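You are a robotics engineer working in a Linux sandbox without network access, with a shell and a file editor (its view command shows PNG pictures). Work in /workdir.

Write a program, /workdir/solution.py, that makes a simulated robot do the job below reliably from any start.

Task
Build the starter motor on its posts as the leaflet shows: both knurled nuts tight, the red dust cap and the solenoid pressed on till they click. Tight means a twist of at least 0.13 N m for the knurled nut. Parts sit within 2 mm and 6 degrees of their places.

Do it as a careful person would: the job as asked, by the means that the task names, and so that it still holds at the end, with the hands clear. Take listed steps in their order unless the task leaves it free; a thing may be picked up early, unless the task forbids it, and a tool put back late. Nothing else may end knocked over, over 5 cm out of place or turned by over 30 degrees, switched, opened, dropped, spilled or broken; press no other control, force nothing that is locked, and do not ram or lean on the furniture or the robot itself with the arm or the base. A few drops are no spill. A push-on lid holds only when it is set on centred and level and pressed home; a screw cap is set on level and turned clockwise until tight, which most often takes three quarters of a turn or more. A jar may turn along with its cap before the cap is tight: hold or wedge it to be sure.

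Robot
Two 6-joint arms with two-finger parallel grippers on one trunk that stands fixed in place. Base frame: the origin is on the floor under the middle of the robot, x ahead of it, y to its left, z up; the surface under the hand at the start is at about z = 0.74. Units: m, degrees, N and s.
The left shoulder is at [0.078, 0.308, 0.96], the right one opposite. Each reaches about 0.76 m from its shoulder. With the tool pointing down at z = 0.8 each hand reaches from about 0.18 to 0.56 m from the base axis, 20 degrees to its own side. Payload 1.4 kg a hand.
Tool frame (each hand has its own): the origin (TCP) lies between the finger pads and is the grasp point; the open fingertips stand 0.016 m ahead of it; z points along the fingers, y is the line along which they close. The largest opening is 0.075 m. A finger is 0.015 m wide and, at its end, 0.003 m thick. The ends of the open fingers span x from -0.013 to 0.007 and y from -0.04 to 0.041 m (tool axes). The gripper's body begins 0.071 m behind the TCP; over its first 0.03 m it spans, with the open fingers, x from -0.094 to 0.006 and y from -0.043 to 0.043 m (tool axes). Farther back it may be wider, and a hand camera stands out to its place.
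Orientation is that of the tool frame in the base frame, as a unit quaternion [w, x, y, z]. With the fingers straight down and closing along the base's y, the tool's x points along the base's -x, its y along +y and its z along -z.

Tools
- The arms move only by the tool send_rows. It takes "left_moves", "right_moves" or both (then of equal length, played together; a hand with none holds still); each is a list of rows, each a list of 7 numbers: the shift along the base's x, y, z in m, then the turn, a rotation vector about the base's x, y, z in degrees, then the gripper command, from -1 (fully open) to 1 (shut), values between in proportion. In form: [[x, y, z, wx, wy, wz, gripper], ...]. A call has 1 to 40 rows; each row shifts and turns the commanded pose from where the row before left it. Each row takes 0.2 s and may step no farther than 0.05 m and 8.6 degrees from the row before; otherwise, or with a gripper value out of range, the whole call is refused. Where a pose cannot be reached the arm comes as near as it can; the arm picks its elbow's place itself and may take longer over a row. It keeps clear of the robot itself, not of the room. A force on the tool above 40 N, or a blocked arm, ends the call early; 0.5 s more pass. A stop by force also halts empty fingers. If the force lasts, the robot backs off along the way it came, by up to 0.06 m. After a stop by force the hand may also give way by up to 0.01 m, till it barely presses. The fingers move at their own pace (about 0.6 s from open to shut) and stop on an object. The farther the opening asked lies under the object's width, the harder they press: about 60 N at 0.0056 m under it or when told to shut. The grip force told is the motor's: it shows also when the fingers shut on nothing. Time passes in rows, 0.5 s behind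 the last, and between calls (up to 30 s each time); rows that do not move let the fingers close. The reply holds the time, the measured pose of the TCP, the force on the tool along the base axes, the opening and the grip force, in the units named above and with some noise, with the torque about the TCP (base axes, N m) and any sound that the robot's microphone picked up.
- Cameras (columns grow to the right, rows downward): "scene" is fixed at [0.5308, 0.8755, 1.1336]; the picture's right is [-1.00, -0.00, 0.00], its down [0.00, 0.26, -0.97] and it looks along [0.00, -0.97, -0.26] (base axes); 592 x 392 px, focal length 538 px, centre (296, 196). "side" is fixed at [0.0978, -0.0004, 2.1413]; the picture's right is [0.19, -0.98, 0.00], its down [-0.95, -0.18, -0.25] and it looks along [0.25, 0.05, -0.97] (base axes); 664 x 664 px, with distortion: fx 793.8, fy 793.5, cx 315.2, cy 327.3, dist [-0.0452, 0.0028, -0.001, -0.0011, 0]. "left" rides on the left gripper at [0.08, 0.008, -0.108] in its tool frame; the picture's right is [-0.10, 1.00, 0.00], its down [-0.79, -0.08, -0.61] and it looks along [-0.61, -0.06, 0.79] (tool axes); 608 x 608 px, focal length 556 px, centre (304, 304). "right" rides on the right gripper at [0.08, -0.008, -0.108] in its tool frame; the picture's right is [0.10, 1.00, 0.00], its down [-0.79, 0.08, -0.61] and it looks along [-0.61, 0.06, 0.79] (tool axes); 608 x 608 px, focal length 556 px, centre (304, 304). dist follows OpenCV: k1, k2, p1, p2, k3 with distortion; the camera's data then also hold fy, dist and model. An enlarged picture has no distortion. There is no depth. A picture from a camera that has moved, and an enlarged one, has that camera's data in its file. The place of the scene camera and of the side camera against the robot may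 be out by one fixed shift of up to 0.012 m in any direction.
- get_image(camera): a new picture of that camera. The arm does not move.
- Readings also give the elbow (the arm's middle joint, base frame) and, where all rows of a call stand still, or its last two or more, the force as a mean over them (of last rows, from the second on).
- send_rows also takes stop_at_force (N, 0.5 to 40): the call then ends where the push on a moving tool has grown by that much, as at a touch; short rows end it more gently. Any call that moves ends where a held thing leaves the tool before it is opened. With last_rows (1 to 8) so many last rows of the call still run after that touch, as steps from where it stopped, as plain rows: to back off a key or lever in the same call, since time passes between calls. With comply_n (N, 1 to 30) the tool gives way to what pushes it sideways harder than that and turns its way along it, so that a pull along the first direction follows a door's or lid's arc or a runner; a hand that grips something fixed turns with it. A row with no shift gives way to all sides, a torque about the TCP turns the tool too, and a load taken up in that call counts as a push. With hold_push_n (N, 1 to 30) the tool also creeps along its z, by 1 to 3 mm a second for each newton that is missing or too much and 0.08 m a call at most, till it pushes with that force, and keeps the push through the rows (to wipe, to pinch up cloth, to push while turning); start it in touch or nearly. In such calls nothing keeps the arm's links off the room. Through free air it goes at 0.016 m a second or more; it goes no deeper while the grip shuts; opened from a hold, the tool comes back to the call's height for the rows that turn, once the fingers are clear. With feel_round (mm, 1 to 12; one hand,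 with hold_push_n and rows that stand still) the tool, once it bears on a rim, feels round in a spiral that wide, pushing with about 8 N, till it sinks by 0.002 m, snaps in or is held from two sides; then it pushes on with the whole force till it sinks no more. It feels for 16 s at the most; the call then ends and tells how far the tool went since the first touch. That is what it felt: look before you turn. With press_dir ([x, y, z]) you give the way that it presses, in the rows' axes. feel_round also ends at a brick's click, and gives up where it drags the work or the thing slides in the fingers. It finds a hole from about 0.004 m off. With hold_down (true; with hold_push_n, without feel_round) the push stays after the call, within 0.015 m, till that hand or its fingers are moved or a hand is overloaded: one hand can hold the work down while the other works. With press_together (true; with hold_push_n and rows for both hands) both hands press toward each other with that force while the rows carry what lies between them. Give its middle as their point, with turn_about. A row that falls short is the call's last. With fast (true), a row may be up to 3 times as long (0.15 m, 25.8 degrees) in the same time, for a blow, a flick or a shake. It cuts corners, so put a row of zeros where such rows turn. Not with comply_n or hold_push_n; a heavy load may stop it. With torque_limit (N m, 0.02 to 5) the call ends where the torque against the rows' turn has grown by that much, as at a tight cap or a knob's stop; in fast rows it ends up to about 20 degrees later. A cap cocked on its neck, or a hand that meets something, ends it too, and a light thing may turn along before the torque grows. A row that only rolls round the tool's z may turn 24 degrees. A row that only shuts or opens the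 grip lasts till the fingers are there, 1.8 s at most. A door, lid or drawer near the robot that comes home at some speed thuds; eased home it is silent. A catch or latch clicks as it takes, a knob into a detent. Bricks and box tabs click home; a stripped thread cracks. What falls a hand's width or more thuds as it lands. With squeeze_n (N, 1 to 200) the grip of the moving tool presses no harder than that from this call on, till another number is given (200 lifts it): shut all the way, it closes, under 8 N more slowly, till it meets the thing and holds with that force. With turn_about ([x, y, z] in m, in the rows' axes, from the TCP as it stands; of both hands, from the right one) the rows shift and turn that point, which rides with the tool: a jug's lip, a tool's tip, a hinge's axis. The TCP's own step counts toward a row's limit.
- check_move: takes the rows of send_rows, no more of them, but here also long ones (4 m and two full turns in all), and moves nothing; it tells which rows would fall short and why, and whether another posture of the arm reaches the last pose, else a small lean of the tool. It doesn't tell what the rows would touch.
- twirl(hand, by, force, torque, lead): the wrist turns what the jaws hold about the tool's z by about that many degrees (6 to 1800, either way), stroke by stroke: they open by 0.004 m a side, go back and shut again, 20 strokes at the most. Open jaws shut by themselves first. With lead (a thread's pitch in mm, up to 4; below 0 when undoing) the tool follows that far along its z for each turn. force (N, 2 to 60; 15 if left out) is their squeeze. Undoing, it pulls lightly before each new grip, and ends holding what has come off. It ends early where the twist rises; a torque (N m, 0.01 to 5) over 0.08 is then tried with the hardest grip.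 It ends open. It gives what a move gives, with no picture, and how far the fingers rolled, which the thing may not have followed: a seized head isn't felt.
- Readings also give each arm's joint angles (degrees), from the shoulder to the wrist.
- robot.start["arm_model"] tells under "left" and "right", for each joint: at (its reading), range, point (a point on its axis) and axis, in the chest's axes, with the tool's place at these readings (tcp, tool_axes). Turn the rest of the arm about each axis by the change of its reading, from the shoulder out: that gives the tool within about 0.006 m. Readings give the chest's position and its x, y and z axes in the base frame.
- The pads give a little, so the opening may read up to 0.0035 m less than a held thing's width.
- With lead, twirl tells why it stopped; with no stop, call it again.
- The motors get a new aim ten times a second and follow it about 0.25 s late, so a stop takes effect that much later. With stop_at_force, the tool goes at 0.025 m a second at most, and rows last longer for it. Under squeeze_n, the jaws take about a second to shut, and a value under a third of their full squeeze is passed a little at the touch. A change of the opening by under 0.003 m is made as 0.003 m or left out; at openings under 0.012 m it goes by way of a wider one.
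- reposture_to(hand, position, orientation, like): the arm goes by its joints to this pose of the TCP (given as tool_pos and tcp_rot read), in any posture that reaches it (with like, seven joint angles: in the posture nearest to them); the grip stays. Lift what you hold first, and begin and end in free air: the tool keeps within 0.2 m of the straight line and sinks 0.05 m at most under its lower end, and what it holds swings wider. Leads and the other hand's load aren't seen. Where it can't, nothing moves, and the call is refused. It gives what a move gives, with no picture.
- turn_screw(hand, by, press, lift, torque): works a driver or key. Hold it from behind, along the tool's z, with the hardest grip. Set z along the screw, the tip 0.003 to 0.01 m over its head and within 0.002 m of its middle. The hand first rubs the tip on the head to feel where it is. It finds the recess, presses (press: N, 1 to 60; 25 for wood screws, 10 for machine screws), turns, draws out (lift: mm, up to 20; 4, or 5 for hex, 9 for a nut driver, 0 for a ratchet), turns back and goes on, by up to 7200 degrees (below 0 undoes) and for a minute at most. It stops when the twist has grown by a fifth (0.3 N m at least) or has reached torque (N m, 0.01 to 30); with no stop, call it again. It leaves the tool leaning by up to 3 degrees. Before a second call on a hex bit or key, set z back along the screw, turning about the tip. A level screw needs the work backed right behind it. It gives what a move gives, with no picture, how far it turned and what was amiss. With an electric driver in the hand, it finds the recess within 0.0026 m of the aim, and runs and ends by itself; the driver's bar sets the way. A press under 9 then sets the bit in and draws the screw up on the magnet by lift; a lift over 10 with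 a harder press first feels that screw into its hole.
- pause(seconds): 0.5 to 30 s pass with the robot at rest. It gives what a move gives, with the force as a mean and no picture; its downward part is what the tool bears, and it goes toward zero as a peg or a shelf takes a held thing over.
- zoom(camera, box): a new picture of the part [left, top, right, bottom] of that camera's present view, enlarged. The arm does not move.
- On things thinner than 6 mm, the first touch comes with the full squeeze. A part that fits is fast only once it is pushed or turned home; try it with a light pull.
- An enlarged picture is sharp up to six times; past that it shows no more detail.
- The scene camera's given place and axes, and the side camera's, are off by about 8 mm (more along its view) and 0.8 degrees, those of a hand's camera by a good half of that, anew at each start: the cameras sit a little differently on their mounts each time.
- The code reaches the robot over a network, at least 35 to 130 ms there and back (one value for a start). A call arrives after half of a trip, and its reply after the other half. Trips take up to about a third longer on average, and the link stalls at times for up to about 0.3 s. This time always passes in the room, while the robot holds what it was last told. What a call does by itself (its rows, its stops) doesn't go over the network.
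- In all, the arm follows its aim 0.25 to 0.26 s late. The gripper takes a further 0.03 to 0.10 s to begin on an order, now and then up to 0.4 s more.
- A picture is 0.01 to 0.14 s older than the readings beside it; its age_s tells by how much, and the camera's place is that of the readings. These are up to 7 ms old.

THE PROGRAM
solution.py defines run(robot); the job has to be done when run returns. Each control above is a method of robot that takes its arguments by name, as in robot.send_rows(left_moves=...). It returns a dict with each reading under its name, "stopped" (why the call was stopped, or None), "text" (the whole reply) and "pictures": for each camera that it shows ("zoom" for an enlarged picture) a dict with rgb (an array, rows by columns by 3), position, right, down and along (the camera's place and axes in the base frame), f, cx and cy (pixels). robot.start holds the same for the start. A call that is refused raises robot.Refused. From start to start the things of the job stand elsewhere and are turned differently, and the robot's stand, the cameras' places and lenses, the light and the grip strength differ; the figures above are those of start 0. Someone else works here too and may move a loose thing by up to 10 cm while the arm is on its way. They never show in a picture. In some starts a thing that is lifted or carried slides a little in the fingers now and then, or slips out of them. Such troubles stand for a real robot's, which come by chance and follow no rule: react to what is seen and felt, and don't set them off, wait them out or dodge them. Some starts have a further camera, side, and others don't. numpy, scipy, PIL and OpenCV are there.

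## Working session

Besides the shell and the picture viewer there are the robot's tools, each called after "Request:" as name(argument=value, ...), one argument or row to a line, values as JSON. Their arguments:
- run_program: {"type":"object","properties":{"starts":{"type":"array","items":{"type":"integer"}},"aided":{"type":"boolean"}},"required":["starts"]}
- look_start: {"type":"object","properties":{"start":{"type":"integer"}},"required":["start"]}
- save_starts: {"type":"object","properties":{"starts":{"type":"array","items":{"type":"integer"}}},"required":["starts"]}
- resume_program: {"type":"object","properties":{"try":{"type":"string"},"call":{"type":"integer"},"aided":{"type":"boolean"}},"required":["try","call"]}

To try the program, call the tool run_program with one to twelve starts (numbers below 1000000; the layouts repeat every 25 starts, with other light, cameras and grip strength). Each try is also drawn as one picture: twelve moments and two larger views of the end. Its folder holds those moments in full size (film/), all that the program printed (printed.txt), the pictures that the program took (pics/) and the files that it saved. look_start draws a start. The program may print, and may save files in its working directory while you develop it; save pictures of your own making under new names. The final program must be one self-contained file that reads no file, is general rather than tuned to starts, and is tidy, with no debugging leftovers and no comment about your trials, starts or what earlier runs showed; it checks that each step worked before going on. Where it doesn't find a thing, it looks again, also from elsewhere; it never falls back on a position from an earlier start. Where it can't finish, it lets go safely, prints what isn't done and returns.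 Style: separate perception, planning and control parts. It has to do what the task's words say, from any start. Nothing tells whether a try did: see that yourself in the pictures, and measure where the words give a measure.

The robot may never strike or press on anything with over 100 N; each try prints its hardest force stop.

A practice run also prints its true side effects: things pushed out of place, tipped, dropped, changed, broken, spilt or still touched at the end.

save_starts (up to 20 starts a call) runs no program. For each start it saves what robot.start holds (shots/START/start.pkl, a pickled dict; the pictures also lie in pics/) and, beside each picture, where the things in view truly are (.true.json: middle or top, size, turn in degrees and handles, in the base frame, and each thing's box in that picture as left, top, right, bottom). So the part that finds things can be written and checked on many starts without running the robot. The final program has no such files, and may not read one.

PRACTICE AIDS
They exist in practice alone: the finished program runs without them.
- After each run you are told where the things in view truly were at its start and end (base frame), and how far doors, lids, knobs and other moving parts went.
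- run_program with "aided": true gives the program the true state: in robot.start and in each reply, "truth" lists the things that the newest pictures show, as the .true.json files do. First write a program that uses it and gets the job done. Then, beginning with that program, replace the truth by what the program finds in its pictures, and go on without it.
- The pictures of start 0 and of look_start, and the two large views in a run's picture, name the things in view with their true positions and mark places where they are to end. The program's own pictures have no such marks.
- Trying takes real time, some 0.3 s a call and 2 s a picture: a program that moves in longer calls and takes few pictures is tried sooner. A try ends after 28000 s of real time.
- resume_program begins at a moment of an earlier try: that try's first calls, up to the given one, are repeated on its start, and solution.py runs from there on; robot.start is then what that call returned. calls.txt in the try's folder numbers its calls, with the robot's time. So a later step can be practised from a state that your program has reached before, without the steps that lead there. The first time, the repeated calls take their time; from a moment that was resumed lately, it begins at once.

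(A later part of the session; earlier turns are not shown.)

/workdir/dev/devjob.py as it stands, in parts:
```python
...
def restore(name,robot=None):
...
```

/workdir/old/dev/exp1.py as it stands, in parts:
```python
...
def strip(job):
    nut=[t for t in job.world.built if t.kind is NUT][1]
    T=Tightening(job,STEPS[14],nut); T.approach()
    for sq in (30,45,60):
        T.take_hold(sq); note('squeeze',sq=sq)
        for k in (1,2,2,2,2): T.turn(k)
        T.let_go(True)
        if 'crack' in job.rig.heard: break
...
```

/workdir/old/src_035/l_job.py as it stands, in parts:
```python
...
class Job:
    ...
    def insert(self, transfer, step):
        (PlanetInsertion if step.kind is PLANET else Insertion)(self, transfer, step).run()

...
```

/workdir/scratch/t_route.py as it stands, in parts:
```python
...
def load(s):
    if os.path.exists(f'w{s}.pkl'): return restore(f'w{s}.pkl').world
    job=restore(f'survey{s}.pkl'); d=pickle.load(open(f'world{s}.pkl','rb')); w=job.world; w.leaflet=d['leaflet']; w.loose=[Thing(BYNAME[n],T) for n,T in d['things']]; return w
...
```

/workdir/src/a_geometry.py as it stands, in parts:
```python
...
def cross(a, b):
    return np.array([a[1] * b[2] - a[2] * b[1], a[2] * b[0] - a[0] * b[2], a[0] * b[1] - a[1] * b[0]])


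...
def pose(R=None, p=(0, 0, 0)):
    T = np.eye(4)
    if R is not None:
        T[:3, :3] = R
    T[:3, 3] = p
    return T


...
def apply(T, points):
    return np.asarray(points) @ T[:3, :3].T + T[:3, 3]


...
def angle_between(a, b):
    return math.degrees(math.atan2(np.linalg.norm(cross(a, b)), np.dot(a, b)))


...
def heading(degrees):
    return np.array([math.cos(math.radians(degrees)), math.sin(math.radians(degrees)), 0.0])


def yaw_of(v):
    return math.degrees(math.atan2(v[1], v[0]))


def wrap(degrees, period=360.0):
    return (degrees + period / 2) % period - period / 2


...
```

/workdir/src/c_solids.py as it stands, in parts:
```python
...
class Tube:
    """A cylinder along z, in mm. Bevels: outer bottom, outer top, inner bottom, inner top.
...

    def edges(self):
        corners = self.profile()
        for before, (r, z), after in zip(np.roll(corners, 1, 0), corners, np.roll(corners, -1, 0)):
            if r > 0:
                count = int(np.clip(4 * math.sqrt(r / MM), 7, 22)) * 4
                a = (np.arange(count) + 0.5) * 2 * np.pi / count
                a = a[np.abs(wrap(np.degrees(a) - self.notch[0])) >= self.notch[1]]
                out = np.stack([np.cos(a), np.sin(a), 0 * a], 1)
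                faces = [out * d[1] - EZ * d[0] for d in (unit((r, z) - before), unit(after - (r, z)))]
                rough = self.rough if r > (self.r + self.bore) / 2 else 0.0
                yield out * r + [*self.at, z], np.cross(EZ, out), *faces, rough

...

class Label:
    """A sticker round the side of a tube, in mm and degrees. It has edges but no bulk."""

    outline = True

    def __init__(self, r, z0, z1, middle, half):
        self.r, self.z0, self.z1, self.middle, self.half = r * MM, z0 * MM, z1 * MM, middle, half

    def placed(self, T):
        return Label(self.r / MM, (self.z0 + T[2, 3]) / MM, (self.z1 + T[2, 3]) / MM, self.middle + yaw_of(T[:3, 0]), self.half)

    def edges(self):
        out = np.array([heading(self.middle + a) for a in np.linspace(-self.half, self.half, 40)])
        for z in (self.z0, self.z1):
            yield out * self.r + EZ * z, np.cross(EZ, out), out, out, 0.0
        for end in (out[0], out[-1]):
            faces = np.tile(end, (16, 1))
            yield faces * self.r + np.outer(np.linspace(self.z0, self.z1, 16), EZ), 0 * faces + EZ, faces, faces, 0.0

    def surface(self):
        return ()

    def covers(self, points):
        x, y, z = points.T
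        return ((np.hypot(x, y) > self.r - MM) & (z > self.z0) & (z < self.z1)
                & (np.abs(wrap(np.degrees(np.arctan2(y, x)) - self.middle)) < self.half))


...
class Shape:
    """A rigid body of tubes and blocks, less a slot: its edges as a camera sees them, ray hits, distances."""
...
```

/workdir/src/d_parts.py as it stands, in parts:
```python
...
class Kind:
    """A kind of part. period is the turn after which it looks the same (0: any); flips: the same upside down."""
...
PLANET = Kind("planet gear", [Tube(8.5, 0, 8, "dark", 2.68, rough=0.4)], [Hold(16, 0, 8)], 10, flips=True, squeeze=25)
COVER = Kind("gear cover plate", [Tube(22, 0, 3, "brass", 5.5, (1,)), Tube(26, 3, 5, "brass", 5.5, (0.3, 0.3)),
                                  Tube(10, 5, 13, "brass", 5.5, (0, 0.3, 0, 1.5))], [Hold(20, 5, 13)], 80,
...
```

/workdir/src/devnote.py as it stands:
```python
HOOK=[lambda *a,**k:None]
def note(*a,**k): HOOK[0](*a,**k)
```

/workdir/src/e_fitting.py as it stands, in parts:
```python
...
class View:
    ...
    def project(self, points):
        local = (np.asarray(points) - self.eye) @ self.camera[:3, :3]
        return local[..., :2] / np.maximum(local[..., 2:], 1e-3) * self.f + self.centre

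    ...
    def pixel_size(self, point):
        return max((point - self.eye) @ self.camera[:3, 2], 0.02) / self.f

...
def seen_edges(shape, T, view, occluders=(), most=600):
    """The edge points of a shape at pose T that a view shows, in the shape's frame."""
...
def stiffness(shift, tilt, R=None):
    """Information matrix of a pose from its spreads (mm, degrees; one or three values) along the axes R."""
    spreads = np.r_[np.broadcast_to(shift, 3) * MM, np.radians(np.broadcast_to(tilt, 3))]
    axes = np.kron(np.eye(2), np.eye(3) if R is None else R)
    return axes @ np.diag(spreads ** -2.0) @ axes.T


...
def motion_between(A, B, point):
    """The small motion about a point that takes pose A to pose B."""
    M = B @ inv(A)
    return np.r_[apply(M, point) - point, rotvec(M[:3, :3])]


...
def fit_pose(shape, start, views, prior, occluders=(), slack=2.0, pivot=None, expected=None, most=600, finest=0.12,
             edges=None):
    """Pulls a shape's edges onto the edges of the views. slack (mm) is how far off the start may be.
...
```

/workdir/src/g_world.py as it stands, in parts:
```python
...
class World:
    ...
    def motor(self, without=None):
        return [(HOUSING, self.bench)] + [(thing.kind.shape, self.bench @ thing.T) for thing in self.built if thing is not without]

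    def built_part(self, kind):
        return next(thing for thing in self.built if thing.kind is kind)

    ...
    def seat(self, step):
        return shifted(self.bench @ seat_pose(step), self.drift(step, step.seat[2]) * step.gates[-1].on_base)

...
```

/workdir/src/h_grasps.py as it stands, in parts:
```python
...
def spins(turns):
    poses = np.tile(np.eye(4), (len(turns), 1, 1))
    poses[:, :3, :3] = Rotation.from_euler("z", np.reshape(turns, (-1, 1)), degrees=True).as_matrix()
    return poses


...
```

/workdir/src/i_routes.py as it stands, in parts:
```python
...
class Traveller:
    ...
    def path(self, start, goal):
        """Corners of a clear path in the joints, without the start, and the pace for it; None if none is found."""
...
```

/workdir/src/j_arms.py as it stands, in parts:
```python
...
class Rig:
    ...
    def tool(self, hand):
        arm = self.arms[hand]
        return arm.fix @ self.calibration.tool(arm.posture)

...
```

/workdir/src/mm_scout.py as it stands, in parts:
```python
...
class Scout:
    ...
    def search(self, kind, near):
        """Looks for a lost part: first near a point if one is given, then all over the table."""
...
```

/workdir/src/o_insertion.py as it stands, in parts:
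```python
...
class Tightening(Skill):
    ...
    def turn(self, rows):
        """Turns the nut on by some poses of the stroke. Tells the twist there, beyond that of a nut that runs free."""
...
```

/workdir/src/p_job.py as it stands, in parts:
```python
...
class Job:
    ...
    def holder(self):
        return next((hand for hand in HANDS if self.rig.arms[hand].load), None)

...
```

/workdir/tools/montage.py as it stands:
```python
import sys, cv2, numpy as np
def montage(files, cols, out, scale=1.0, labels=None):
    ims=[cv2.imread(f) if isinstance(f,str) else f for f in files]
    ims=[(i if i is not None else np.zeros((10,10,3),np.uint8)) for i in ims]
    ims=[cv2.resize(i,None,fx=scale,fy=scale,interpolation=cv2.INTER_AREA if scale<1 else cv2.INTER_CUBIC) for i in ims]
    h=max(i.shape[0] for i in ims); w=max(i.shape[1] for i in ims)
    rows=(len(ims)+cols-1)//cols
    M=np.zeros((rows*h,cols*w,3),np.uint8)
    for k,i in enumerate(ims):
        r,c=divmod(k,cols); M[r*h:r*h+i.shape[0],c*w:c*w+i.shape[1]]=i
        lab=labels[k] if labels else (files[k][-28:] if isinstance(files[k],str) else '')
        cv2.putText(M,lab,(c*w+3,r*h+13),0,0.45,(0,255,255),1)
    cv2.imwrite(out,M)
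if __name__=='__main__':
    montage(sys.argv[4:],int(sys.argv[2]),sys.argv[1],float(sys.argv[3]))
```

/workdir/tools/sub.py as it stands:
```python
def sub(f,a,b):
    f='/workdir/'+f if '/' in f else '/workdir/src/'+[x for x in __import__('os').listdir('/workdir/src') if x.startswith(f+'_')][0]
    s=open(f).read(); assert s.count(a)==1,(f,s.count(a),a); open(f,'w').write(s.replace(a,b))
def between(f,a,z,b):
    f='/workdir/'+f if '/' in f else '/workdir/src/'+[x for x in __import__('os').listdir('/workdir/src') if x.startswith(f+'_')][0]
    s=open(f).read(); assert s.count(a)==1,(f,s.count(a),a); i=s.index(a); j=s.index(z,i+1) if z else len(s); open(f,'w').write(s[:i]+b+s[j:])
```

View /workdir/scratch/c.jpg

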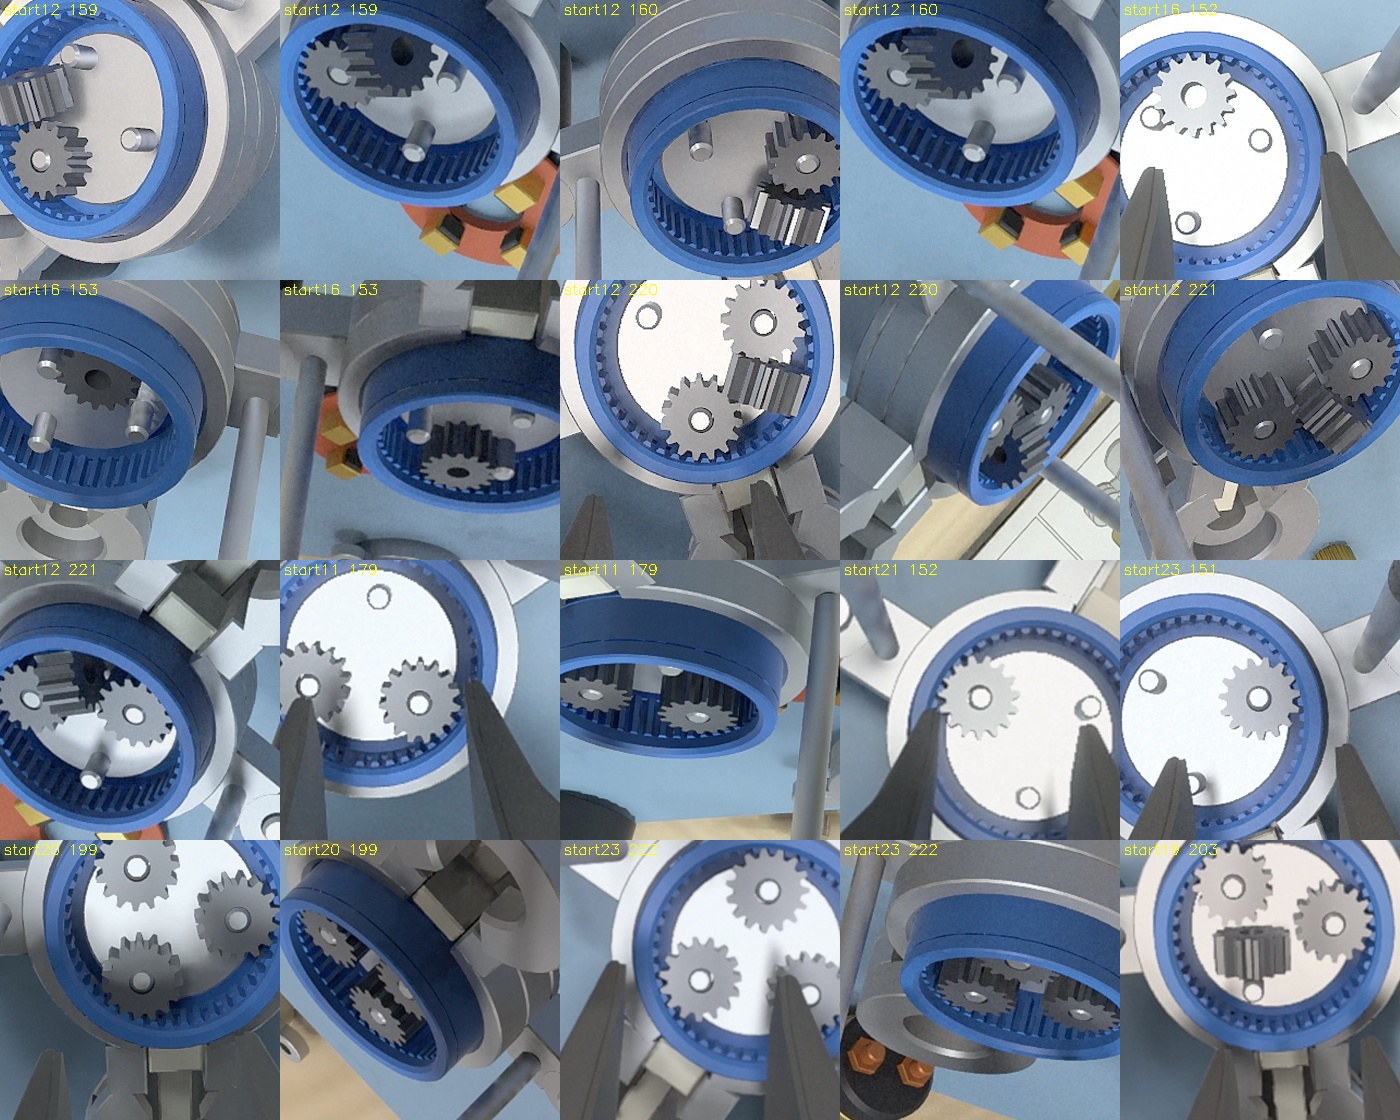

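```bash
cd /workdir/scratch && cat > t_teeth.py <<'E'
import sys; sys.path.insert(0,'/workdir/dev')
from devjob import *
ims=[]
for r,n,k in (('040_start23',151,0),('040_start21',152,0),('040_start11',179,0),('040_start20',199,0)):
    d=pickle.load(open('/workdir/runs/%s/n/%03d.pkl'%(r,n),'rb')); v=d['views'][k]; T=d['shapes'][0][k]
    c=apply(T,EZ*.008)
    g=np.linspace(-11,11,440)*MM; X,Y=np.meshgrid(g,g); P=c+np.dstack([X,Y,0*X]); u=(v.project(P)-.5).astype(np.float32)
    im=cv2.remap(v.rgb,u[...,0],u[...,1],cv2.INTER_CUBIC)[:,:,::-1].copy()
    a=np.radians(np.arange(0,360,.5)); P=c+np.c_[np.cos(a),np.sin(a),0*a]*.0077; u=(v.project(P)-.5).astype(np.float32)
    s=cv2.remap(v.rgb,u[None,:,0],u[None,:,1],cv2.INTER_LINEAR)[0].astype(float).mean(1); F=np.abs(np.fft.rfft(s-s.mean())); print(r,v.pixel_size(c)/MM,F[10:22].round())
    for rr in (2.68,6.5,7,8.5): cv2.circle(im,(220*16-8,220*16-8),int(rr*20*16),(0,255,0),1,cv2.LINE_AA,4)
    ims.append(im)
cv2.imwrite('c.png',np.vstack([np.hstack(ims[:2]),np.hstack(ims[2:])]))
for s in (8,11,12,16,17,19,20,21,23):
    out=[]
    for i in range(4,9):
        try: w=pickle.load(open('/workdir/runs/040_start%d/s%d.pkl'%(s,i),'rb'))['world']
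        except Exception: continue
        T=w.built_part(CARRIER).T; out.append('%.1f(%.1f,%.1f,%.1f)'%(wrap(yaw_of(T[:3,0]),120),*(apply(T,EZ*.059)/MM)))
    print(s,out)
E
python3 t_teeth.py
```

```text
040_start23 0.22832875275463715 [ 3666.  4430.   570.  5113. 12661.  3824.  4546.  5647.  1085.  2038.  2742.   820.]
040_start21 0.3150614648419856 [ 2340.  2289.  1329.  4393.  8870.  6801. 10100.  8204.  2735.  4185.  1533.   458.]
040_start11 0.31553488851463113 [  787.  2371.  3926.  7538.  6933. 15953.  5928.  3162.  2890.  2544.  2164.   977.]
040_start20 0.22805405380859156 [ 704. 1095.  789.  991. 1172. 3050.  371.  333.  520.  606.  902. 1055.]
8 ['-6.2(0.2,-0.1,62.4)', '-2.5(0.1,0.2,62.2)', '-1.3(-0.0,0.2,61.8)', '-2.7(-0.1,-0.4,62.3)', '-2.7(-0.1,-0.4,62.3)']
11 ['-12.1(0.1,0.3,62.0)', '-12.6(-0.1,0.1,61.9)', '-11.0(0.2,0.5,61.7)', '-14.8(-0.2,-0.3,62.2)', '-14.8(-0.2,-0.3,62.2)']
12 ['-1.0(0.0,-0.1,62.1)', '-1.0(0.0,0.1,61.8)', '-1.0(0.0,0.1,61.8)']
16 ['-1.4(-0.1,-0.2,62.1)', '-2.9(0.1,-0.1,61.6)']
17 ['0.4(-0.1,-0.3,62.2)']
19 ['6.2(-0.2,0.1,62.3)', '5.1(-0.1,0.2,62.1)', '6.3(-0.1,0.3,62.3)']
20 ['1.2(-0.0,0.2,62.1)', '-1.1(0.0,-0.1,61.8)', '1.1(-0.1,0.4,62.1)', '0.9(-0.3,0.1,62.4)', '0.9(-0.3,0.1,62.4)']
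21 ['-0.3(-0.3,0.2,62.3)', '0.3(-0.3,0.0,62.2)', '-2.4(0.3,0.1,62.3)', '-0.2(-0.1,-0.2,62.1)', '-0.2(-0.1,-0.2,62.1)']
23 ['-1.2(-0.0,-0.2,62.1)', '-0.9(-0.1,-0.2,61.9)', '-1.4(0.3,0.3,61.7)', '-2.9(-0.3,-0.4,62.2)', '-2.9(-0.3,-0.4,62.2)']
```

View /workdir/scratch/c.png

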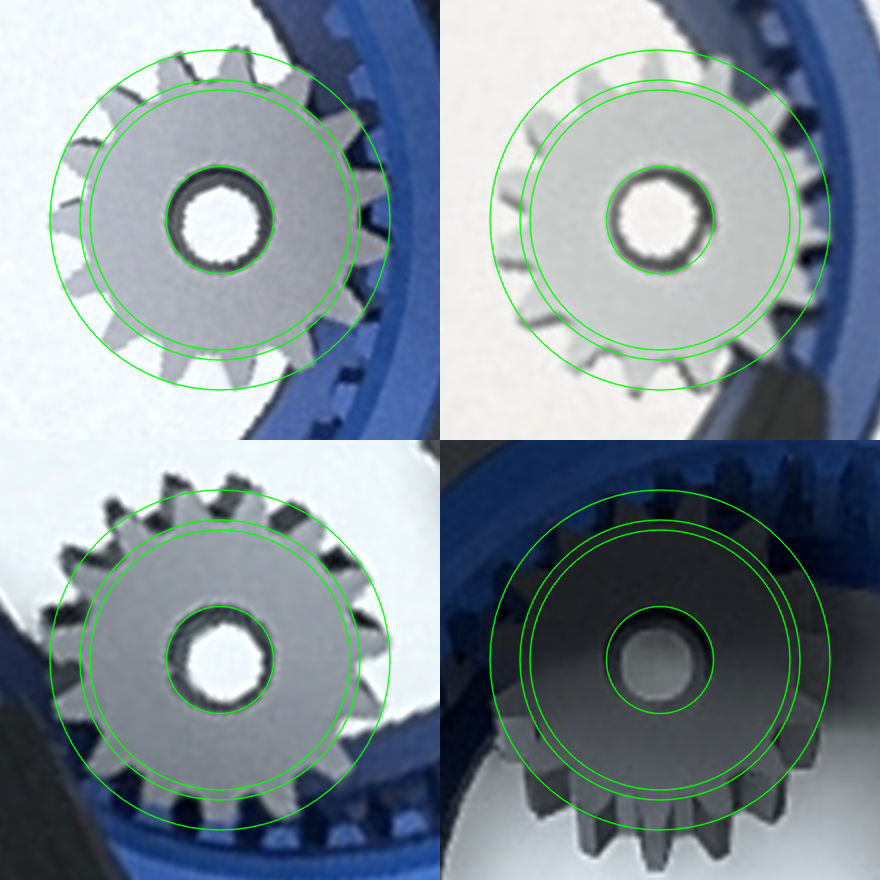

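```bash
cd /workdir && for s in 11 8 19; do awk '/== kind planet carrier/{p=1} /STEP s4/{p=0} p' runs/040_start$s/notes.txt | tail -16 | cut -c1-170; echo; done
```

```text
117 380.3 == kind planet carrier hand right cost 3.8 tilt 70.0 lift 0.021 direct True
118 390.8 locate score [0.47] n [328] moved [ 1.41 -3.88 -0.23  9.08 -7.02  1.53] paint 0.91
119 393.9 at grip miss [ 1.04  0.61  0.53  0.03 -0.39 -0.13]
120 395.4 shut width 0.0367 miss [-0.07  0.29  0.51 -0.04 -0.21 -0.1 ]
121 421.3 load score [0.63 0.45] n [226 200] anchors [0.8  0.79] moved [-1.2   0.67 -1.34  1.12 -0.81 -0.49]
122 421.3 miss miss [ 5.4   2.51 -3.8  -0.7   0.18  0.51] foot [-4.66 -1.72 64.  ]
123 424.0 load score [0.63 0.5 ] n [199 177] anchors [0.83 0.79] moved [ 0.03 -0.03 -0.01 -0.14  0.04 -0.51]
124 424.0 miss miss [ 1.23 -0.52 -0.18  0.41  0.38  0.32] foot [-0.48  1.31 60.38]
125 425.4 swing foot [-1.03  1.79 55.91] strain [-0.05 -0.02 -0.02 -0.    0.46  0.14]
126 426.4 swing foot [-0.97  2.18 55.29] strain [-0.08  0.12 -0.01  0.2   0.46  0.14]
127 427.4 swing foot [-0.92  2.31 55.22] strain [-0.1   0.2  -0.01  0.28  0.44  0.14]
128 428.4 swing foot [-0.09  2.09 55.17] strain [-0.16  0.2   0.27 -0.01  0.18  0.1 ]
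129 429.3 swing foot [ 0.01  2.15 55.11] strain [-0.16  0.28  0.26  0.09  0.17  0.11]
130 434.1 wiggle foot [-6.31 -0.77 48.17] strain [-0.25 -0.15  0.06 -1.74  0.21 -0.79]
131 435.9 down foot [ 0.13 -0.23 25.6 ] strain [-0.06  0.24 -0.18  0.21 -0.25  0.13]
132 439.0 after score [0.   0.56] n [  0 220] moved [ -0.27   0.27  -0.04  -0.02   0.33 -12.12] anchors [0.82 0.79] paint 0.88

110 364.6 found missing [] doubtful []
111 364.6 found missing [] doubtful []
112 364.6 found missing [] doubtful []
FOUND planet carrier 0.67 [624 -70 772] t0
113 364.6 == kind planet carrier hand right cost 3.3 tilt 60.0 lift 0.036000000000000004 direct True
114 375.3 locate score [0.49] n [365] moved [-4.12  0.96  0.04 -0.08 -0.79  0.87] paint 0.88
115 378.3 at grip miss [ 0.8   0.42 -0.58  0.2  -0.12  0.05]
116 379.9 shut width 0.0363 miss [ 0.24 -0.44 -1.99 -0.11  0.21  0.07]
117 399.6 load score [0.62 0.43] n [239 173] anchors [0.79 0.75] moved [ 1.83 -1.68  0.41 -1.96  0.35 -0.22]
118 399.6 miss miss [-1.16  2.44 -7.31  2.18 -0.3   0.34] foot [ 1.65 -1.6  67.51]
119 401.6 load score [0.61 0.5 ] n [249 198] anchors [0.77 0.74] moved [-0.61  0.09 -0.17 -0.12  0.95 -0.14]
120 401.6 miss miss [ 1.25 -0.17  0.34  1.83 -2.01  0.19] foot [-0.76  1.01 59.86]
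121 403.1 swing foot [-1.11 -0.14 54.71] strain [-0.    0.19 -0.42  0.67  0.    0.03]
122 404.1 swing foot [-1.22 -0.06 54.69] strain [-0.06  0.32 -0.43  0.65 -0.02 -0.05]
123 405.7 down foot [-0.57  0.23 39.99] strain [-0.14  0.15  0.15 -0.41  0.06 -0.03]
124 407.9 after score [0.62 0.62] n [138 216] moved [-0.57  0.5   0.42  0.52  0.76 -6.16] anchors [0.76 0.76] paint 0.77

103 316.9 == kind planet carrier hand left cost 3.0 tilt 60.0 lift 0.021 direct True
104 327.1 locate score [0.55] n [361] moved [ -4.23   0.25  -1.18  -0.2   -0.12 111.29] paint 0.87
105 327.1 TROUBLE trouble the planet carrier lies otherwise than was planned for
106 328.6 == kind planet carrier hand left cost 3.6 tilt 60.0 lift 0.036000000000000004 direct True
107 334.1 locate score [0.53] n [366] moved [ 1.79  0.95 -0.3  -1.02 -0.25  5.3 ] paint 0.87
108 338.0 at grip miss [ 0.5   0.66  0.46  0.15 -0.46  0.1 ]
109 339.6 shut width 0.0364 miss [-0.58  0.23  0.18  0.02 -0.13 -0.01]
110 361.1 load score [0.59 0.49] n [242 217] anchors [0.76 0.77] moved [ 2.03 -0.17 -0.01 -0.07  2.49  0.98]
111 361.1 miss miss [-0.36  0.02 -5.56 -0.07 -2.84 -0.76] foot [ 1.09 -0.89 65.76]
112 367.5 load score [0.57 0.55] n [220 224] anchors [0.78 0.76] moved [ 0.34  0.56  0.08  0.75 -0.05 -0.2 ]
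113 367.5 miss miss [ 0.1  -0.88  1.18 -1.13 -2.36 -0.01] foot [ 0.64  0.01 59.02]
114 369.1 swing foot [ 1.09  0.17 55.31] strain [ 0.11  0.12 -0.41  1.15  0.07  0.42]
115 370.1 swing foot [-0.65  1.28 52.38] strain [-0.2  -0.03 -0.66  1.24 -0.2   0.23]
116 371.5 down foot [-0.37  1.08 38.9 ] strain [ 0.    0.1  -0.19  0.13 -0.07  0.24]
117 373.7 after score [0.73 0.71] n [ 51 251] moved [-0.46 -0.71  0.31 -0.75  0.33  6.2 ] anchors [0.78 0.75] paint 0.91
```

```bash
cd /workdir/scratch && cat t_swing.py && python3 t_swing.py 2>&1 | tail -30
```

```text
import sys; sys.path.insert(0,'/workdir/dev')
import os; os.chdir('/workdir/scratch')
from devjob import *
R=[]
for d in sorted(glob.glob('/workdir/runs/040_start*')):
    L=[e for e in pickle.load(open(d+'/log.pkl','rb')) if e['call']=='send_rows']
    for a,b in zip(L,L[1:]):
        for h in HANDS:
            if h+'_moves' not in b['kw']: continue
            aim0,way0=a['aims'][h]; aim1,way1=b['aims'][h]; da=aim1-aim0
            if abs(da[1])>.1 and np.abs(np.delete(da,1)).max()<1e-6:
                q0,q1=joint_reading(a['reply'],h),joint_reading(b['reply'],h)
                R.append(np.r_[da[1],q1-q0,aim0-q0,way0,a['reply'][h+'_width']/MM,aim1[1]-q1[1],len(b['kw'][h+'_moves'])])
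R=np.array(R); np.save('swings.npy',R); print(R.shape)
free=(R[:,20]<.6)&(R[:,2]>.25)
for name,sel in (('planet',free&(R[:,19]<15.5)&(R[:,19]>13)),('all',free)):
    X=R[sel]; print(name,len(X),'da',X[:,0].mean(),'rows',X[:,21].mean()); print(' dq mean',X[:,1:7].mean(0),'sd',X[:,1:7].std(0),'share moved',(np.abs(X[:,1:7])>.12).mean(0))
    for j in (0,2,3,4,5):
        e=X[:,7+j]; dq=X[:,1+j]; print('  j',j,'lag sd %.2f'%e.std(),'slope %.2f'%np.polyfit(e,dq,1)[0],'corr %.2f'%np.corrcoef(e,dq)[0,1],' by lag:',' '.join('%.2f:%.2f±%.2f'%(lo,dq[(e>=lo)&(e<lo+.25)].mean(),dq[(e>=lo)&(e<lo+.25)].std()) for lo in np.arange(-.75,.7,.25) if ((e>=lo)&(e<lo+.25)).sum()>2))
(599, 22)
planet 29 da 1.1844802246679083 rows 2.0
 dq mean [ 0.03  0.64 -0.1   0.07 -0.05  0.01] sd [0.08 0.28 0.22 0.28 0.12 0.14] share moved [0.1  1.   0.28 0.62 0.17 0.31]
  j 0 lag sd 0.20 slope 0.13 corr 0.33  by lag: -0.50:0.00±0.09 -0.25:0.02±0.07 0.00:0.05±0.08
  j 2 lag sd 0.35 slope 0.28 corr 0.45  by lag: -0.25:-0.14±0.25 0.00:-0.06±0.10 0.25:-0.05±0.15
  j 3 lag sd 0.29 slope 0.40 corr 0.41  by lag: -0.25:-0.03±0.28 0.00:0.08±0.19 0.25:0.29±0.32
  j 4 lag sd 0.34 slope 0.16 corr 0.45  by lag: -0.50:-0.15±0.13 -0.25:-0.09±0.13 0.25:0.02±0.07 0.50:-0.09±0.10
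  j 5 lag sd 0.32 slope 0.21 corr 0.49  by lag: -0.75:-0.09±0.23 -0.50:0.00±0.06 -0.25:-0.02±0.10 0.00:0.10±0.13
all 97 da 1.1272520348874133 rows 2.0
 dq mean [ 0.02  0.69 -0.03 -0.06 -0.01  0.01] sd [0.09 0.31 0.22 0.32 0.12 0.12] share moved [0.14 1.   0.35 0.62 0.19 0.27]
  j 0 lag sd 0.23 slope 0.08 corr 0.21  by lag: -0.50:-0.01±0.08 -0.25:0.01±0.07 0.00:0.04±0.11 0.25:0.01±0.07
  j 2 lag sd 0.48 slope 0.18 corr 0.40  by lag: -0.75:-0.40±0.20 -0.50:-0.31±0.24 -0.25:-0.04±0.20 0.00:-0.01±0.15 0.25:-0.05±0.19 0.50:-0.03±0.26
  j 3 lag sd 0.56 slope 0.25 corr 0.44  by lag: -0.75:-0.15±0.50 -0.50:0.01±0.19 -0.25:-0.05±0.25 0.00:0.00±0.22 0.25:0.17±0.29 0.50:0.03±0.30
  j 4 lag sd 0.34 slope 0.13 corr 0.36  by lag: -0.75:-0.05±0.12 -0.50:-0.07±0.11 -0.25:-0.02±0.11 0.00:-0.03±0.10 0.25:0.04±0.10 0.50:-0.02±0.14
  j 5 lag sd 0.35 slope 0.16 corr 0.45  by lag: -0.75:-0.08±0.17 -0.50:-0.04±0.10 -0.25:-0.03±0.09 0.00:0.05±0.11 0.25:0.10±0.11 0.50:0.08±0.09
```

```bash
cd /workdir && cp -r src src_040 && python3 - <<'E'
import sys; sys.path.insert(0,'tools')
from sub import *
sub('c','''    def edges(self):
        for a, b in self.lines():
            length = np.linalg.norm(b - a)
            count = int(np.clip(length / (1.6 * MM), 1, 10 + length / (8 * MM)))
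''','''    def points_along(self, length):
        return int(np.clip(length / 1.6, 1, 10 + length / 8))

    def edges(self):
        for a, b in self.lines():
            count = self.points_along(np.linalg.norm(b - a) / MM)
''')
sub('c','''class Label:''','''class Tooth(Block):
    """A gear's tooth: its root and tip as (radius, half width), its height and its heading."""

    def __init__(self, root, tip, height, yaw, paint):
        outline = np.array([root, tip, (tip[0], -tip[1]), (root[0], -root[1])]) @ turn(EZ, yaw)[:2, :2].T
        super().__init__(*([(x, y, z) for x, y in outline] for z in (0, height)), paint)

    def lines(self):
        for face in (self.bottom, self.top):
            yield from zip(face, face[1:])
        yield from zip(self.bottom[1:3], self.top[1:3])

    def points_along(self, length):
        return int(1 + 0.85 * math.sqrt(length))


class Label:''')
sub('d','''COVER = Kind(''','''TOOTH_PITCH = 24
TOOTHED_PLANET = Shape([Tube(7, 0, 8, "dark", 2.68)] + [Tooth((6.85, 1.05), (8.45, 0.4), 8, a, "dark") for a in range(0, 360, TOOTH_PITCH)])
COVER = Kind(''')
E
cat > scratch/t_tooth.py <<'E'
import sys; sys.path.insert(0,'/workdir/dev')
import os; os.chdir('/workdir/scratch')
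from devjob import *
print(len(TOOTHED_PLANET.edges()))
ims=[]
for r,ns in ((11,(154,179,219)),(12,(152,159,160,220,221)),(16,(152,153)),(19,(139,162,203)),(20,(160,178,199,200)),(21,(152,166,183)),(23,(151,166,222)),(8,(170,206,261))):
  for n in ns:
    job=restore('/workdir/runs/040_start%d/n/%03d.pkl'%(r,n)); V=job.saved['views']; w=job.world; seat=w.seat(STEPS[len(w.built)])
    t=time.time(); occ=w.motor()
    fits=[fit_pose(TOOTHED_PLANET,seat@pose(turn(EZ,a)),V,stiffness((1,1,1),(2.5,2.5,5)),occ,.8) for a in (0,6,12,18)]
    f=max(fits,key=lambda f:f.score); m=motion_between(seat,f.T,seat[:3,3])
    print(r,n,f.scores,f.counts,np.array([g.score for g in fits]),m[:3]/MM,'%.1f'%angle_between(f.T[:3,2],EZ),'%.2fs'%(time.time()-t))
    if n in (154,179,159,153,152,221,199,222) and len(ims)<12:
        for v,T in zip(V,f.seen_at):
            p=apply(T,EZ*.004); u=v.project(p); h=13*MM/v.pixel_size(p); S=350; k=S/2/h
            im=cv2.warpAffine(v.rgb,np.array([[k,0,S/2-(u[0]-.5)*k-.5],[0,k,S/2-(u[1]-.5)*k-.5]]),(S,S),flags=cv2.INTER_CUBIC); im=(255*(im[:,:,::-1]/255.)**.7).astype(np.uint8).copy()
            for q in (v.project(apply(T,seen_edges(TOOTHED_PLANET,T,v,occ)[0]))-u)*k+S/2: cv2.circle(im,(int(q[0]),int(q[1])),1,(0,255,0),-1)
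            ims.append(im)
ims=ims[:12]; cv2.imwrite('c.jpg',np.vstack([np.hstack(ims[i:i+4]) for i in range(0,12,4)]))
E
python3 scratch/t_tooth.py
```

```text
336
11 154 [0.86 0.74] [214. 148.] [0.81 0.81 0.39 0.81] [-0.09  0.64  0.23] 0.6 0.19s
11 179 [0.78 0.8 ] [212. 161.] [0.79 0.39 0.78 0.79] [ 0.44 -0.47  0.21] 0.7 0.16s
11 219 [0.79 0.81] [205. 142.] [0.8  0.8  0.65 0.42] [0.1 0.5 0.2] 0.4 0.16s
12 152 [0.83 0.76] [219. 164.] [0.8  0.79 0.79 0.79] [ 0.15 -0.31  0.21] 0.4 0.17s
12 159 [0.2  0.29] [132. 175.] [0.24 0.25 0.24 0.25] [ 0.06 -0.23 -0.23] 0.2 0.17s
12 160 [0.25 0.31] [127. 208.] [0.26 0.28 0.28 0.29] [-0.15 -0.11 -0.17] 1.6 0.15s
12 220 [0.29 0.73] [210.  80.] [0.41 0.36 0.38 0.35] [ 0.9  -0.33  0.6 ] 1.7 0.17s
12 221 [0.38 0.28] [198. 121.] [0.27 0.22 0.34 0.33] [ 0.4  -0.48  0.19] 0.6 0.17s
16 152 [0.25] [182.] [0.24 0.25 0.24 0.23] [-0.12  0.17 -0.06] 0.1 0.10s
16 153 [0.3  0.37] [161. 135.] [0.32 0.31 0.3  0.33] [-0.12  0.41 -0.23] 1.2 0.15s
19 139 [0.8  0.73] [220. 164.] [0.77 0.76 0.75 0.31] [-0.32  0.26  0.24] 0.6 0.16s
19 162 [0.83 0.8 ] [206. 147.] [0.8  0.82 0.82 0.82] [ 0.37 -0.17  0.24] 0.7 0.17s
19 203 [0.4  0.26] [167.  44.] [0.29 0.32 0.37 0.36] [-0.32 -0.42 -0.11] 0.7 0.15s
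20 160 [0.87 0.69] [155. 141.] [0.78 0.78 0.78 0.78] [-0.1   0.21  0.2 ] 0.8 0.16s
20 178 [0.77 0.78] [204. 162.] [0.77 0.77 0.37 0.76] [ 0.47 -0.13  0.21] 0.8 0.17s
20 199 [0.71 0.83] [209.  61.] [0.74 0.46 0.73 0.73] [ 0.1  -0.19  0.26] 0.7 0.17s
20 200 [0.83 0.8 ] [188. 129.] [0.82 0.72 0.81 0.81] [ 0.1  -0.22  0.18] 0.1 0.18s
21 152 [0.78] [208.] [0.78 0.76 0.26 0.76] [ 0.6  -0.35  0.28] 0.3 0.07s
21 166 [0.79 0.64] [213.  58.] [0.76 0.76 0.28 0.35] [-1.14 -0.2   0.27] 0.4 0.17s
21 183 [0.79 0.81] [206. 146.] [0.79 0.79 0.36 0.79] [0.12 0.19 0.19] 0.4 0.19s
23 151 [0.84] [214.] [0.26 0.82 0.83 0.84] [-0.2   0.23  0.23] 0.7 0.09s
23 166 [0.77 0.7 ] [208. 165.] [0.46 0.72 0.74 0.74] [-0.3  -0.5   0.16] 1.2 0.17s
23 222 [0.78 0.8 ] [217. 152.] [0.39 0.76 0.79 0.79] [0.57 0.51 0.2 ] 0.7 0.18s
8 170 [0.88 0.6 ] [184. 151.] [0.75 0.75 0.32 0.75] [-0.18 -0.07  0.17] 0.5 0.17s
8 206 [0.8  0.79] [211. 162.] [0.55 0.79 0.79 0.8 ] [ 0.15 -0.02  0.19] 0.5 0.17s
8 261 [0.8 0.7] [212. 138.] [0.76 0.31 0.76 0.76] [0.41 0.38 0.29] 0.7 0.17s
```

```bash
cd /workdir && cat > scratch/t_tooth2.py <<'E'
import sys; sys.path.insert(0,'/workdir/dev')
import os,re; os.chdir('/workdir/scratch')
from devjob import *
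def toothed(T,V,prior,occ,pivot,expected,slack=1.0):
    fits=[]
    for S in spins(np.arange(0,24,6)):
        fits.append(fit_pose(TOOTHED_PLANET,T@S,V,prior,occ,slack,apply(inv(S),pivot),expected@S))
    return max(fits,key=lambda f:f.score)
for r in map(int,sys.argv[1:]):
    on=False; cnt=0
    for l in open('/workdir/runs/040_start%d/notes.txt'%r):
        if ' == ' in l: on='planet gear' in l; cnt=0; on and print(r,l.strip())
        elif on and ' load ' in l and (cnt:=cnt+1)<=int(os.environ.get('N',4)):
            n=int(l.split()[0]); job=restore('/workdir/runs/040_start%d/n/%03d.pkl'%(r,n)); V=job.saved['views']; w=job.world
            h=job.holder(); tool=job.rig.tool(h); load=job.rig.arms[h].load; exp=tool@load.T; old=job.saved['shapes'][0][0]; occ=w.motor()
            prior=stiffness((2,.7,2),(1.5,4,2.5),tool[:3,:3]); pads=apply(tool,EZ*.01); piv=apply(inv(exp),pads)
            def show(f):
                d=(apply(inv(tool),f.T[:3,3])-apply(inv(tool),exp[:3,3]))/MM; return '%s %s t%.1f'%(f.scores,d,math.degrees(math.asin(np.cross(exp[:3,2],f.T[:3,2])@tool[:3,1])))
            out=[]
            for views in (V,V[:1]):
                sm=fit_pose(PLANET.shape,exp,views,prior,occ,2.0,piv,most=900)
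                out.append(show(max((toothed(T,views,prior,occ,piv,exp) for T in (sm.T,exp)),key=lambda f:f.score)))
            print('  ',n,'old',re.search(r'score (\[.*?\])',l)[1],(apply(inv(tool),old[:3,3])-apply(inv(tool),exp[:3,3]))/MM,'| both',out[0],'| own',out[1])
E
N=3 python3 scratch/t_tooth2.py 16 17 19 21 23 | cut -c1-190 | grep -v "^16 [2-9][0-9][0-9]" | awk 'NR<=9 || NR>26'
```

```text
16 126 385.2 == kind planet gear hand left cost 3.8 tilt -25.0 lift 0.01 direct True
   131 old [0.53] [0.72 0.15 0.34] | both [0.69] [ 0.38 -0.13 -0.29] t-4.4 | own [0.69] [ 0.38 -0.13 -0.29] t-4.4
   133 old [0.48] [ 0.02  0.01 -0.18] | both [0.64] [ 0.14  0.06 -0.36] t-0.8 | own [0.64] [ 0.14  0.06 -0.36] t-0.8
   136 old [0.49] [ 0.12  0.03 -0.09] | both [0.64] [ 0.1   0.07 -0.16] t-0.1 | own [0.64] [ 0.1   0.07 -0.16] t-0.1
16 154 468.4 == kind planet gear hand left cost 4.2 tilt -25.0 lift 0.01 direct True
   159 old [0.64 0.85] [ 0.72  0.03 -1.07] | both [0.74 0.79] [ 0.56 -0.02 -1.15] t-0.4 | own [0.74] [ 0.41  0.01 -0.68] t0.8
   161 old [0.62 0.7 ] [ 0.01 -0.05 -0.07] | both [0.68 0.72] [-0.19 -0.04  0.02] t-1.7 | own [0.71] [ 0.15 -0.04 -0.41] t-0.7
   164 old [0.57 0.74] [ 0.14  0.01 -0.26] | both [0.71 0.67] [-0.09  0.04 -0.07] t-1.2 | own [0.71] [ 0.24  0.01 -0.55] t-0.7
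   214 old [0.57 0.83] [ 0.23 -0.   -0.14] | both [0.72 0.76] [-0.12  0.05 -0.03] t-1.3 | own [0.74] [ 0.3  -0.15 -0.63] t-0.9
17 110 302.6 == kind planet gear hand left cost 3.9 tilt -25.0 lift 0.01 direct True
   115 old [0.57] [ 1.42 -0.05  0.31] | both [0.73] [ 1.28 -0.09  0.52] t-0.0 | own [0.73] [ 1.28 -0.09  0.52] t-0.0
   117 old [0.54] [-0.02  0.05 -0.05] | both [0.67] [ 0.06 -0.   -0.1 ] t-0.2 | own [0.67] [ 0.06 -0.   -0.1 ] t-0.2
   120 old [0.57] [0.45 0.06 0.02] | both [0.71] [ 0.2   0.04 -0.01] t1.0 | own [0.71] [ 0.2   0.04 -0.01] t1.0
19 118 373.7 == kind planet gear hand right cost 2.7 tilt 50.0 lift 0.0 direct False
19 123 412.7 == kind planet gear hand left cost 4.5 tilt -25.0 lift 0.01 direct True
   128 old [0.64 0.84] [-0.31  0.17 -0.18] | both [0.66 0.8 ] [-0.35  0.07 -0.29] t-0.2 | own [0.67] [ 0.01  0.11 -0.7 ] t0.4
   130 old [0.58 0.73] [-0.07  0.03  0.1 ] | both [0.65 0.66] [-0.14 -0.07  0.01] t-1.2 | own [0.66] [ 0.23 -0.03 -0.51] t-1.3
   133 old [0.68 0.77] [ 0.   -0.09 -0.01] | both [0.7  0.69] [-0.12 -0.17  0.03] t-0.7 | own [0.71] [ 0.32 -0.14 -0.57] t-0.7
19 140 467.6 == kind planet gear hand right cost 2.8 tilt 50.0 lift 0.0 direct False
19 145 499.8 == kind planet gear hand left cost 3.7 tilt -15.0 lift 0.01 direct True
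   150 old [0.62 0.87] [-0.51  0.04 -0.39] | both [0.7  0.79] [-0.68 -0.05 -0.46] t-0.8 | own [0.7] [-0.08  0.   -1.01] t0.6
   152 old [0.65 0.75] [-0.05  0.01  0.  ] | both [0.77 0.69] [-0.16 -0.08  0.01] t-1.7 | own [0.78] [ 0.42 -0.01 -0.65] t-1.0
   155 old [0.64 0.76] [ 0.11 -0.05  0.13] | both [0.66 0.76] [-0.1  -0.08 -0.02] t-1.6 | own [0.67] [ 0.45 -0.05 -0.66] t-1.0
19 163 553.1 == kind planet gear hand right cost 2.8 tilt 0.0 lift 0.0 direct False
19 168 592.3 == kind planet gear hand left cost 3.6 tilt -10.0 lift 0.01 direct True
   173 old [0.55 0.85] [-1.16  0.19 -0.57] | both [0.71 0.77] [-0.97  0.08 -0.4 ] t-0.2 | own [0.7] [-0.62  0.12 -0.83] t0.0
   175 old [0.52 0.8 ] [-0.09 -0.02 -0.03] | both [0.7  0.72] [ 0.26 -0.09  0.07] t1.3 | own [0.7] [ 0.48 -0.06 -0.18] t1.6
   177 old [0.55 0.77] [ 0.01 -0.01  0.17] | both [0.69 0.64] [ 0.32 -0.08  0.12] t2.1 | own [0.69] [ 0.65 -0.03 -0.31] t2.2
19 212 723.0 == kind planet gear hand right cost 3.9 tilt -100.0 lift 0.0 direct False
19 215 734.0 == kind planet gear hand right cost 4.2 tilt 60.0 lift 0.0 direct False
19 224 768.9 == kind planet gear hand right cost 4.6 tilt -100.0 lift 0.0 direct False
19 227 781.8 == kind planet gear hand right cost 4.6 tilt 110.0 lift 0.0 direct False
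21 142 529.4 == kind planet gear hand right cost 4.4 tilt -35.0 lift 0.01 direct True
   147 old [0.65] [ 0.02  0.19 -0.32] | both [0.74] [-0.03  0.23 -0.23] t1.7 | own [0.74] [-0.03  0.23 -0.23] t1.7
   149 old [0.69] [ 0.09 -0.16 -0.41] | both [0.8] [ 0.17 -0.18 -0.56] t-1.3 | own [0.8] [ 0.17 -0.18 -0.56] t-1.3
21 153 595.7 == kind planet gear hand right cost 3.5 tilt -10.0 lift 0.01 direct True
   158 old [0.59 0.78] [-0.65  0.   -0.37] | both [0.73 0.64] [-0.54  0.02 -0.49] t-0.3 | own [0.75] [-0.33 -0.02 -0.71] t0.2
   160 old [0.65 0.81] [-0.19 -0.    0.28] | both [0.75 0.75] [-0.09 -0.    0.13] t-0.3 | own [0.75] [ 0.24 -0.05 -0.26] t0.3
   163 old [0.67 0.83] [-0.03 -0.04  0.01] | both [0.74 0.79] [-0.   -0.03  0.01] t-0.1 | own [0.74] [ 0.36 -0.05 -0.53] t-0.0
21 167 645.0 == kind planet gear hand right cost 4.2 tilt -25.0 lift 0.01 direct True
   172 old [0.69 0.68] [-0.97  0.02  0.05] | both [0.65 0.59] [-1.05  0.16  0.08] t1.8 | own [0.62] [-0.88 -0.15 -0.63] t0.3
   174 old [0.69 0.71] [0.02 0.18 0.3 ] | both [0.67 0.66] [-0.04  0.28  0.19] t-0.2 | own [0.63] [ 0.4   0.06 -0.33] t0.6
   177 old [0.67 0.74] [-0.05  0.08 -0.05] | both [0.72 0.67] [-0.11  0.21 -0.02] t-1.0 | own [0.69] [ 0.24  0.07 -0.51] t-0.6
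23 134 412.6 == kind planet gear hand left cost 4.0 tilt -25.0 lift 0.01 direct True
   139 old [0.61] [ 0.11  0.03 -0.33] | both [0.72] [ 0.63  0.01 -0.98] t0.0 | own [0.72] [ 0.63  0.01 -0.98] t0.0
   141 old [0.43] [-0.42 -0.01 -0.43] | both [0.7] [ 0.56 -0.   -0.75] t0.1 | own [0.7] [ 0.56 -0.   -0.75] t0.1
   143 old [0.51] [ 0.12  0.05 -0.34] | both [0.77] [-0.06 -0.1  -0.67] t-3.6 | own [0.77] [-0.06 -0.1  -0.67] t-3.6
23 152 484.6 == kind planet gear hand left cost 4.3 tilt -15.0 lift 0.01 direct True
   157 old [0.58 0.88] [-0.46  0.04  1.5 ] | both [0.7  0.78] [-0.72  0.03  1.59] t2.2 | own [0.72] [0.31 0.16 0.17] t2.7
   159 old [0.68 0.71] [-0.02  0.01 -0.04] | both [0.75 0.66] [-0.21  0.01 -0.02] t-1.5 | own [0.76] [ 0.21  0.07 -0.58] t-1.1
   162 old [0.63 0.77] [0.07 0.03 0.07] | both [0.73 0.65] [-0.19  0.02  0.02] t-1.8 | own [0.73] [ 0.15  0.05 -0.36] t-1.2
23 167 530.8 == kind planet gear hand right cost 3.9 tilt -25.0 lift 0.01 direct True
   172 old [0.7  0.78] [-0.56  0.11  0.98] | both [0.67 0.77] [-0.64  0.03  0.92] t-0.2 | own [0.68] [ 0.5  -0.06 -0.44] t1.0
   174 old [0.65 0.79] [-0.   -0.    0.14] | both [0.61 0.65] [-0.04 -0.06  0.04] t-1.1 | own [0.62] [ 0.56 -0.09 -0.71] t-0.3
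   179 old [0.65 0.79] [-0.06 -0.01 -0.13] | both [0.64 0.73] [-0.08 -0.08 -0.01] t-0.4 | own [0.65] [ 0.44 -0.07 -0.76] t-0.3
```

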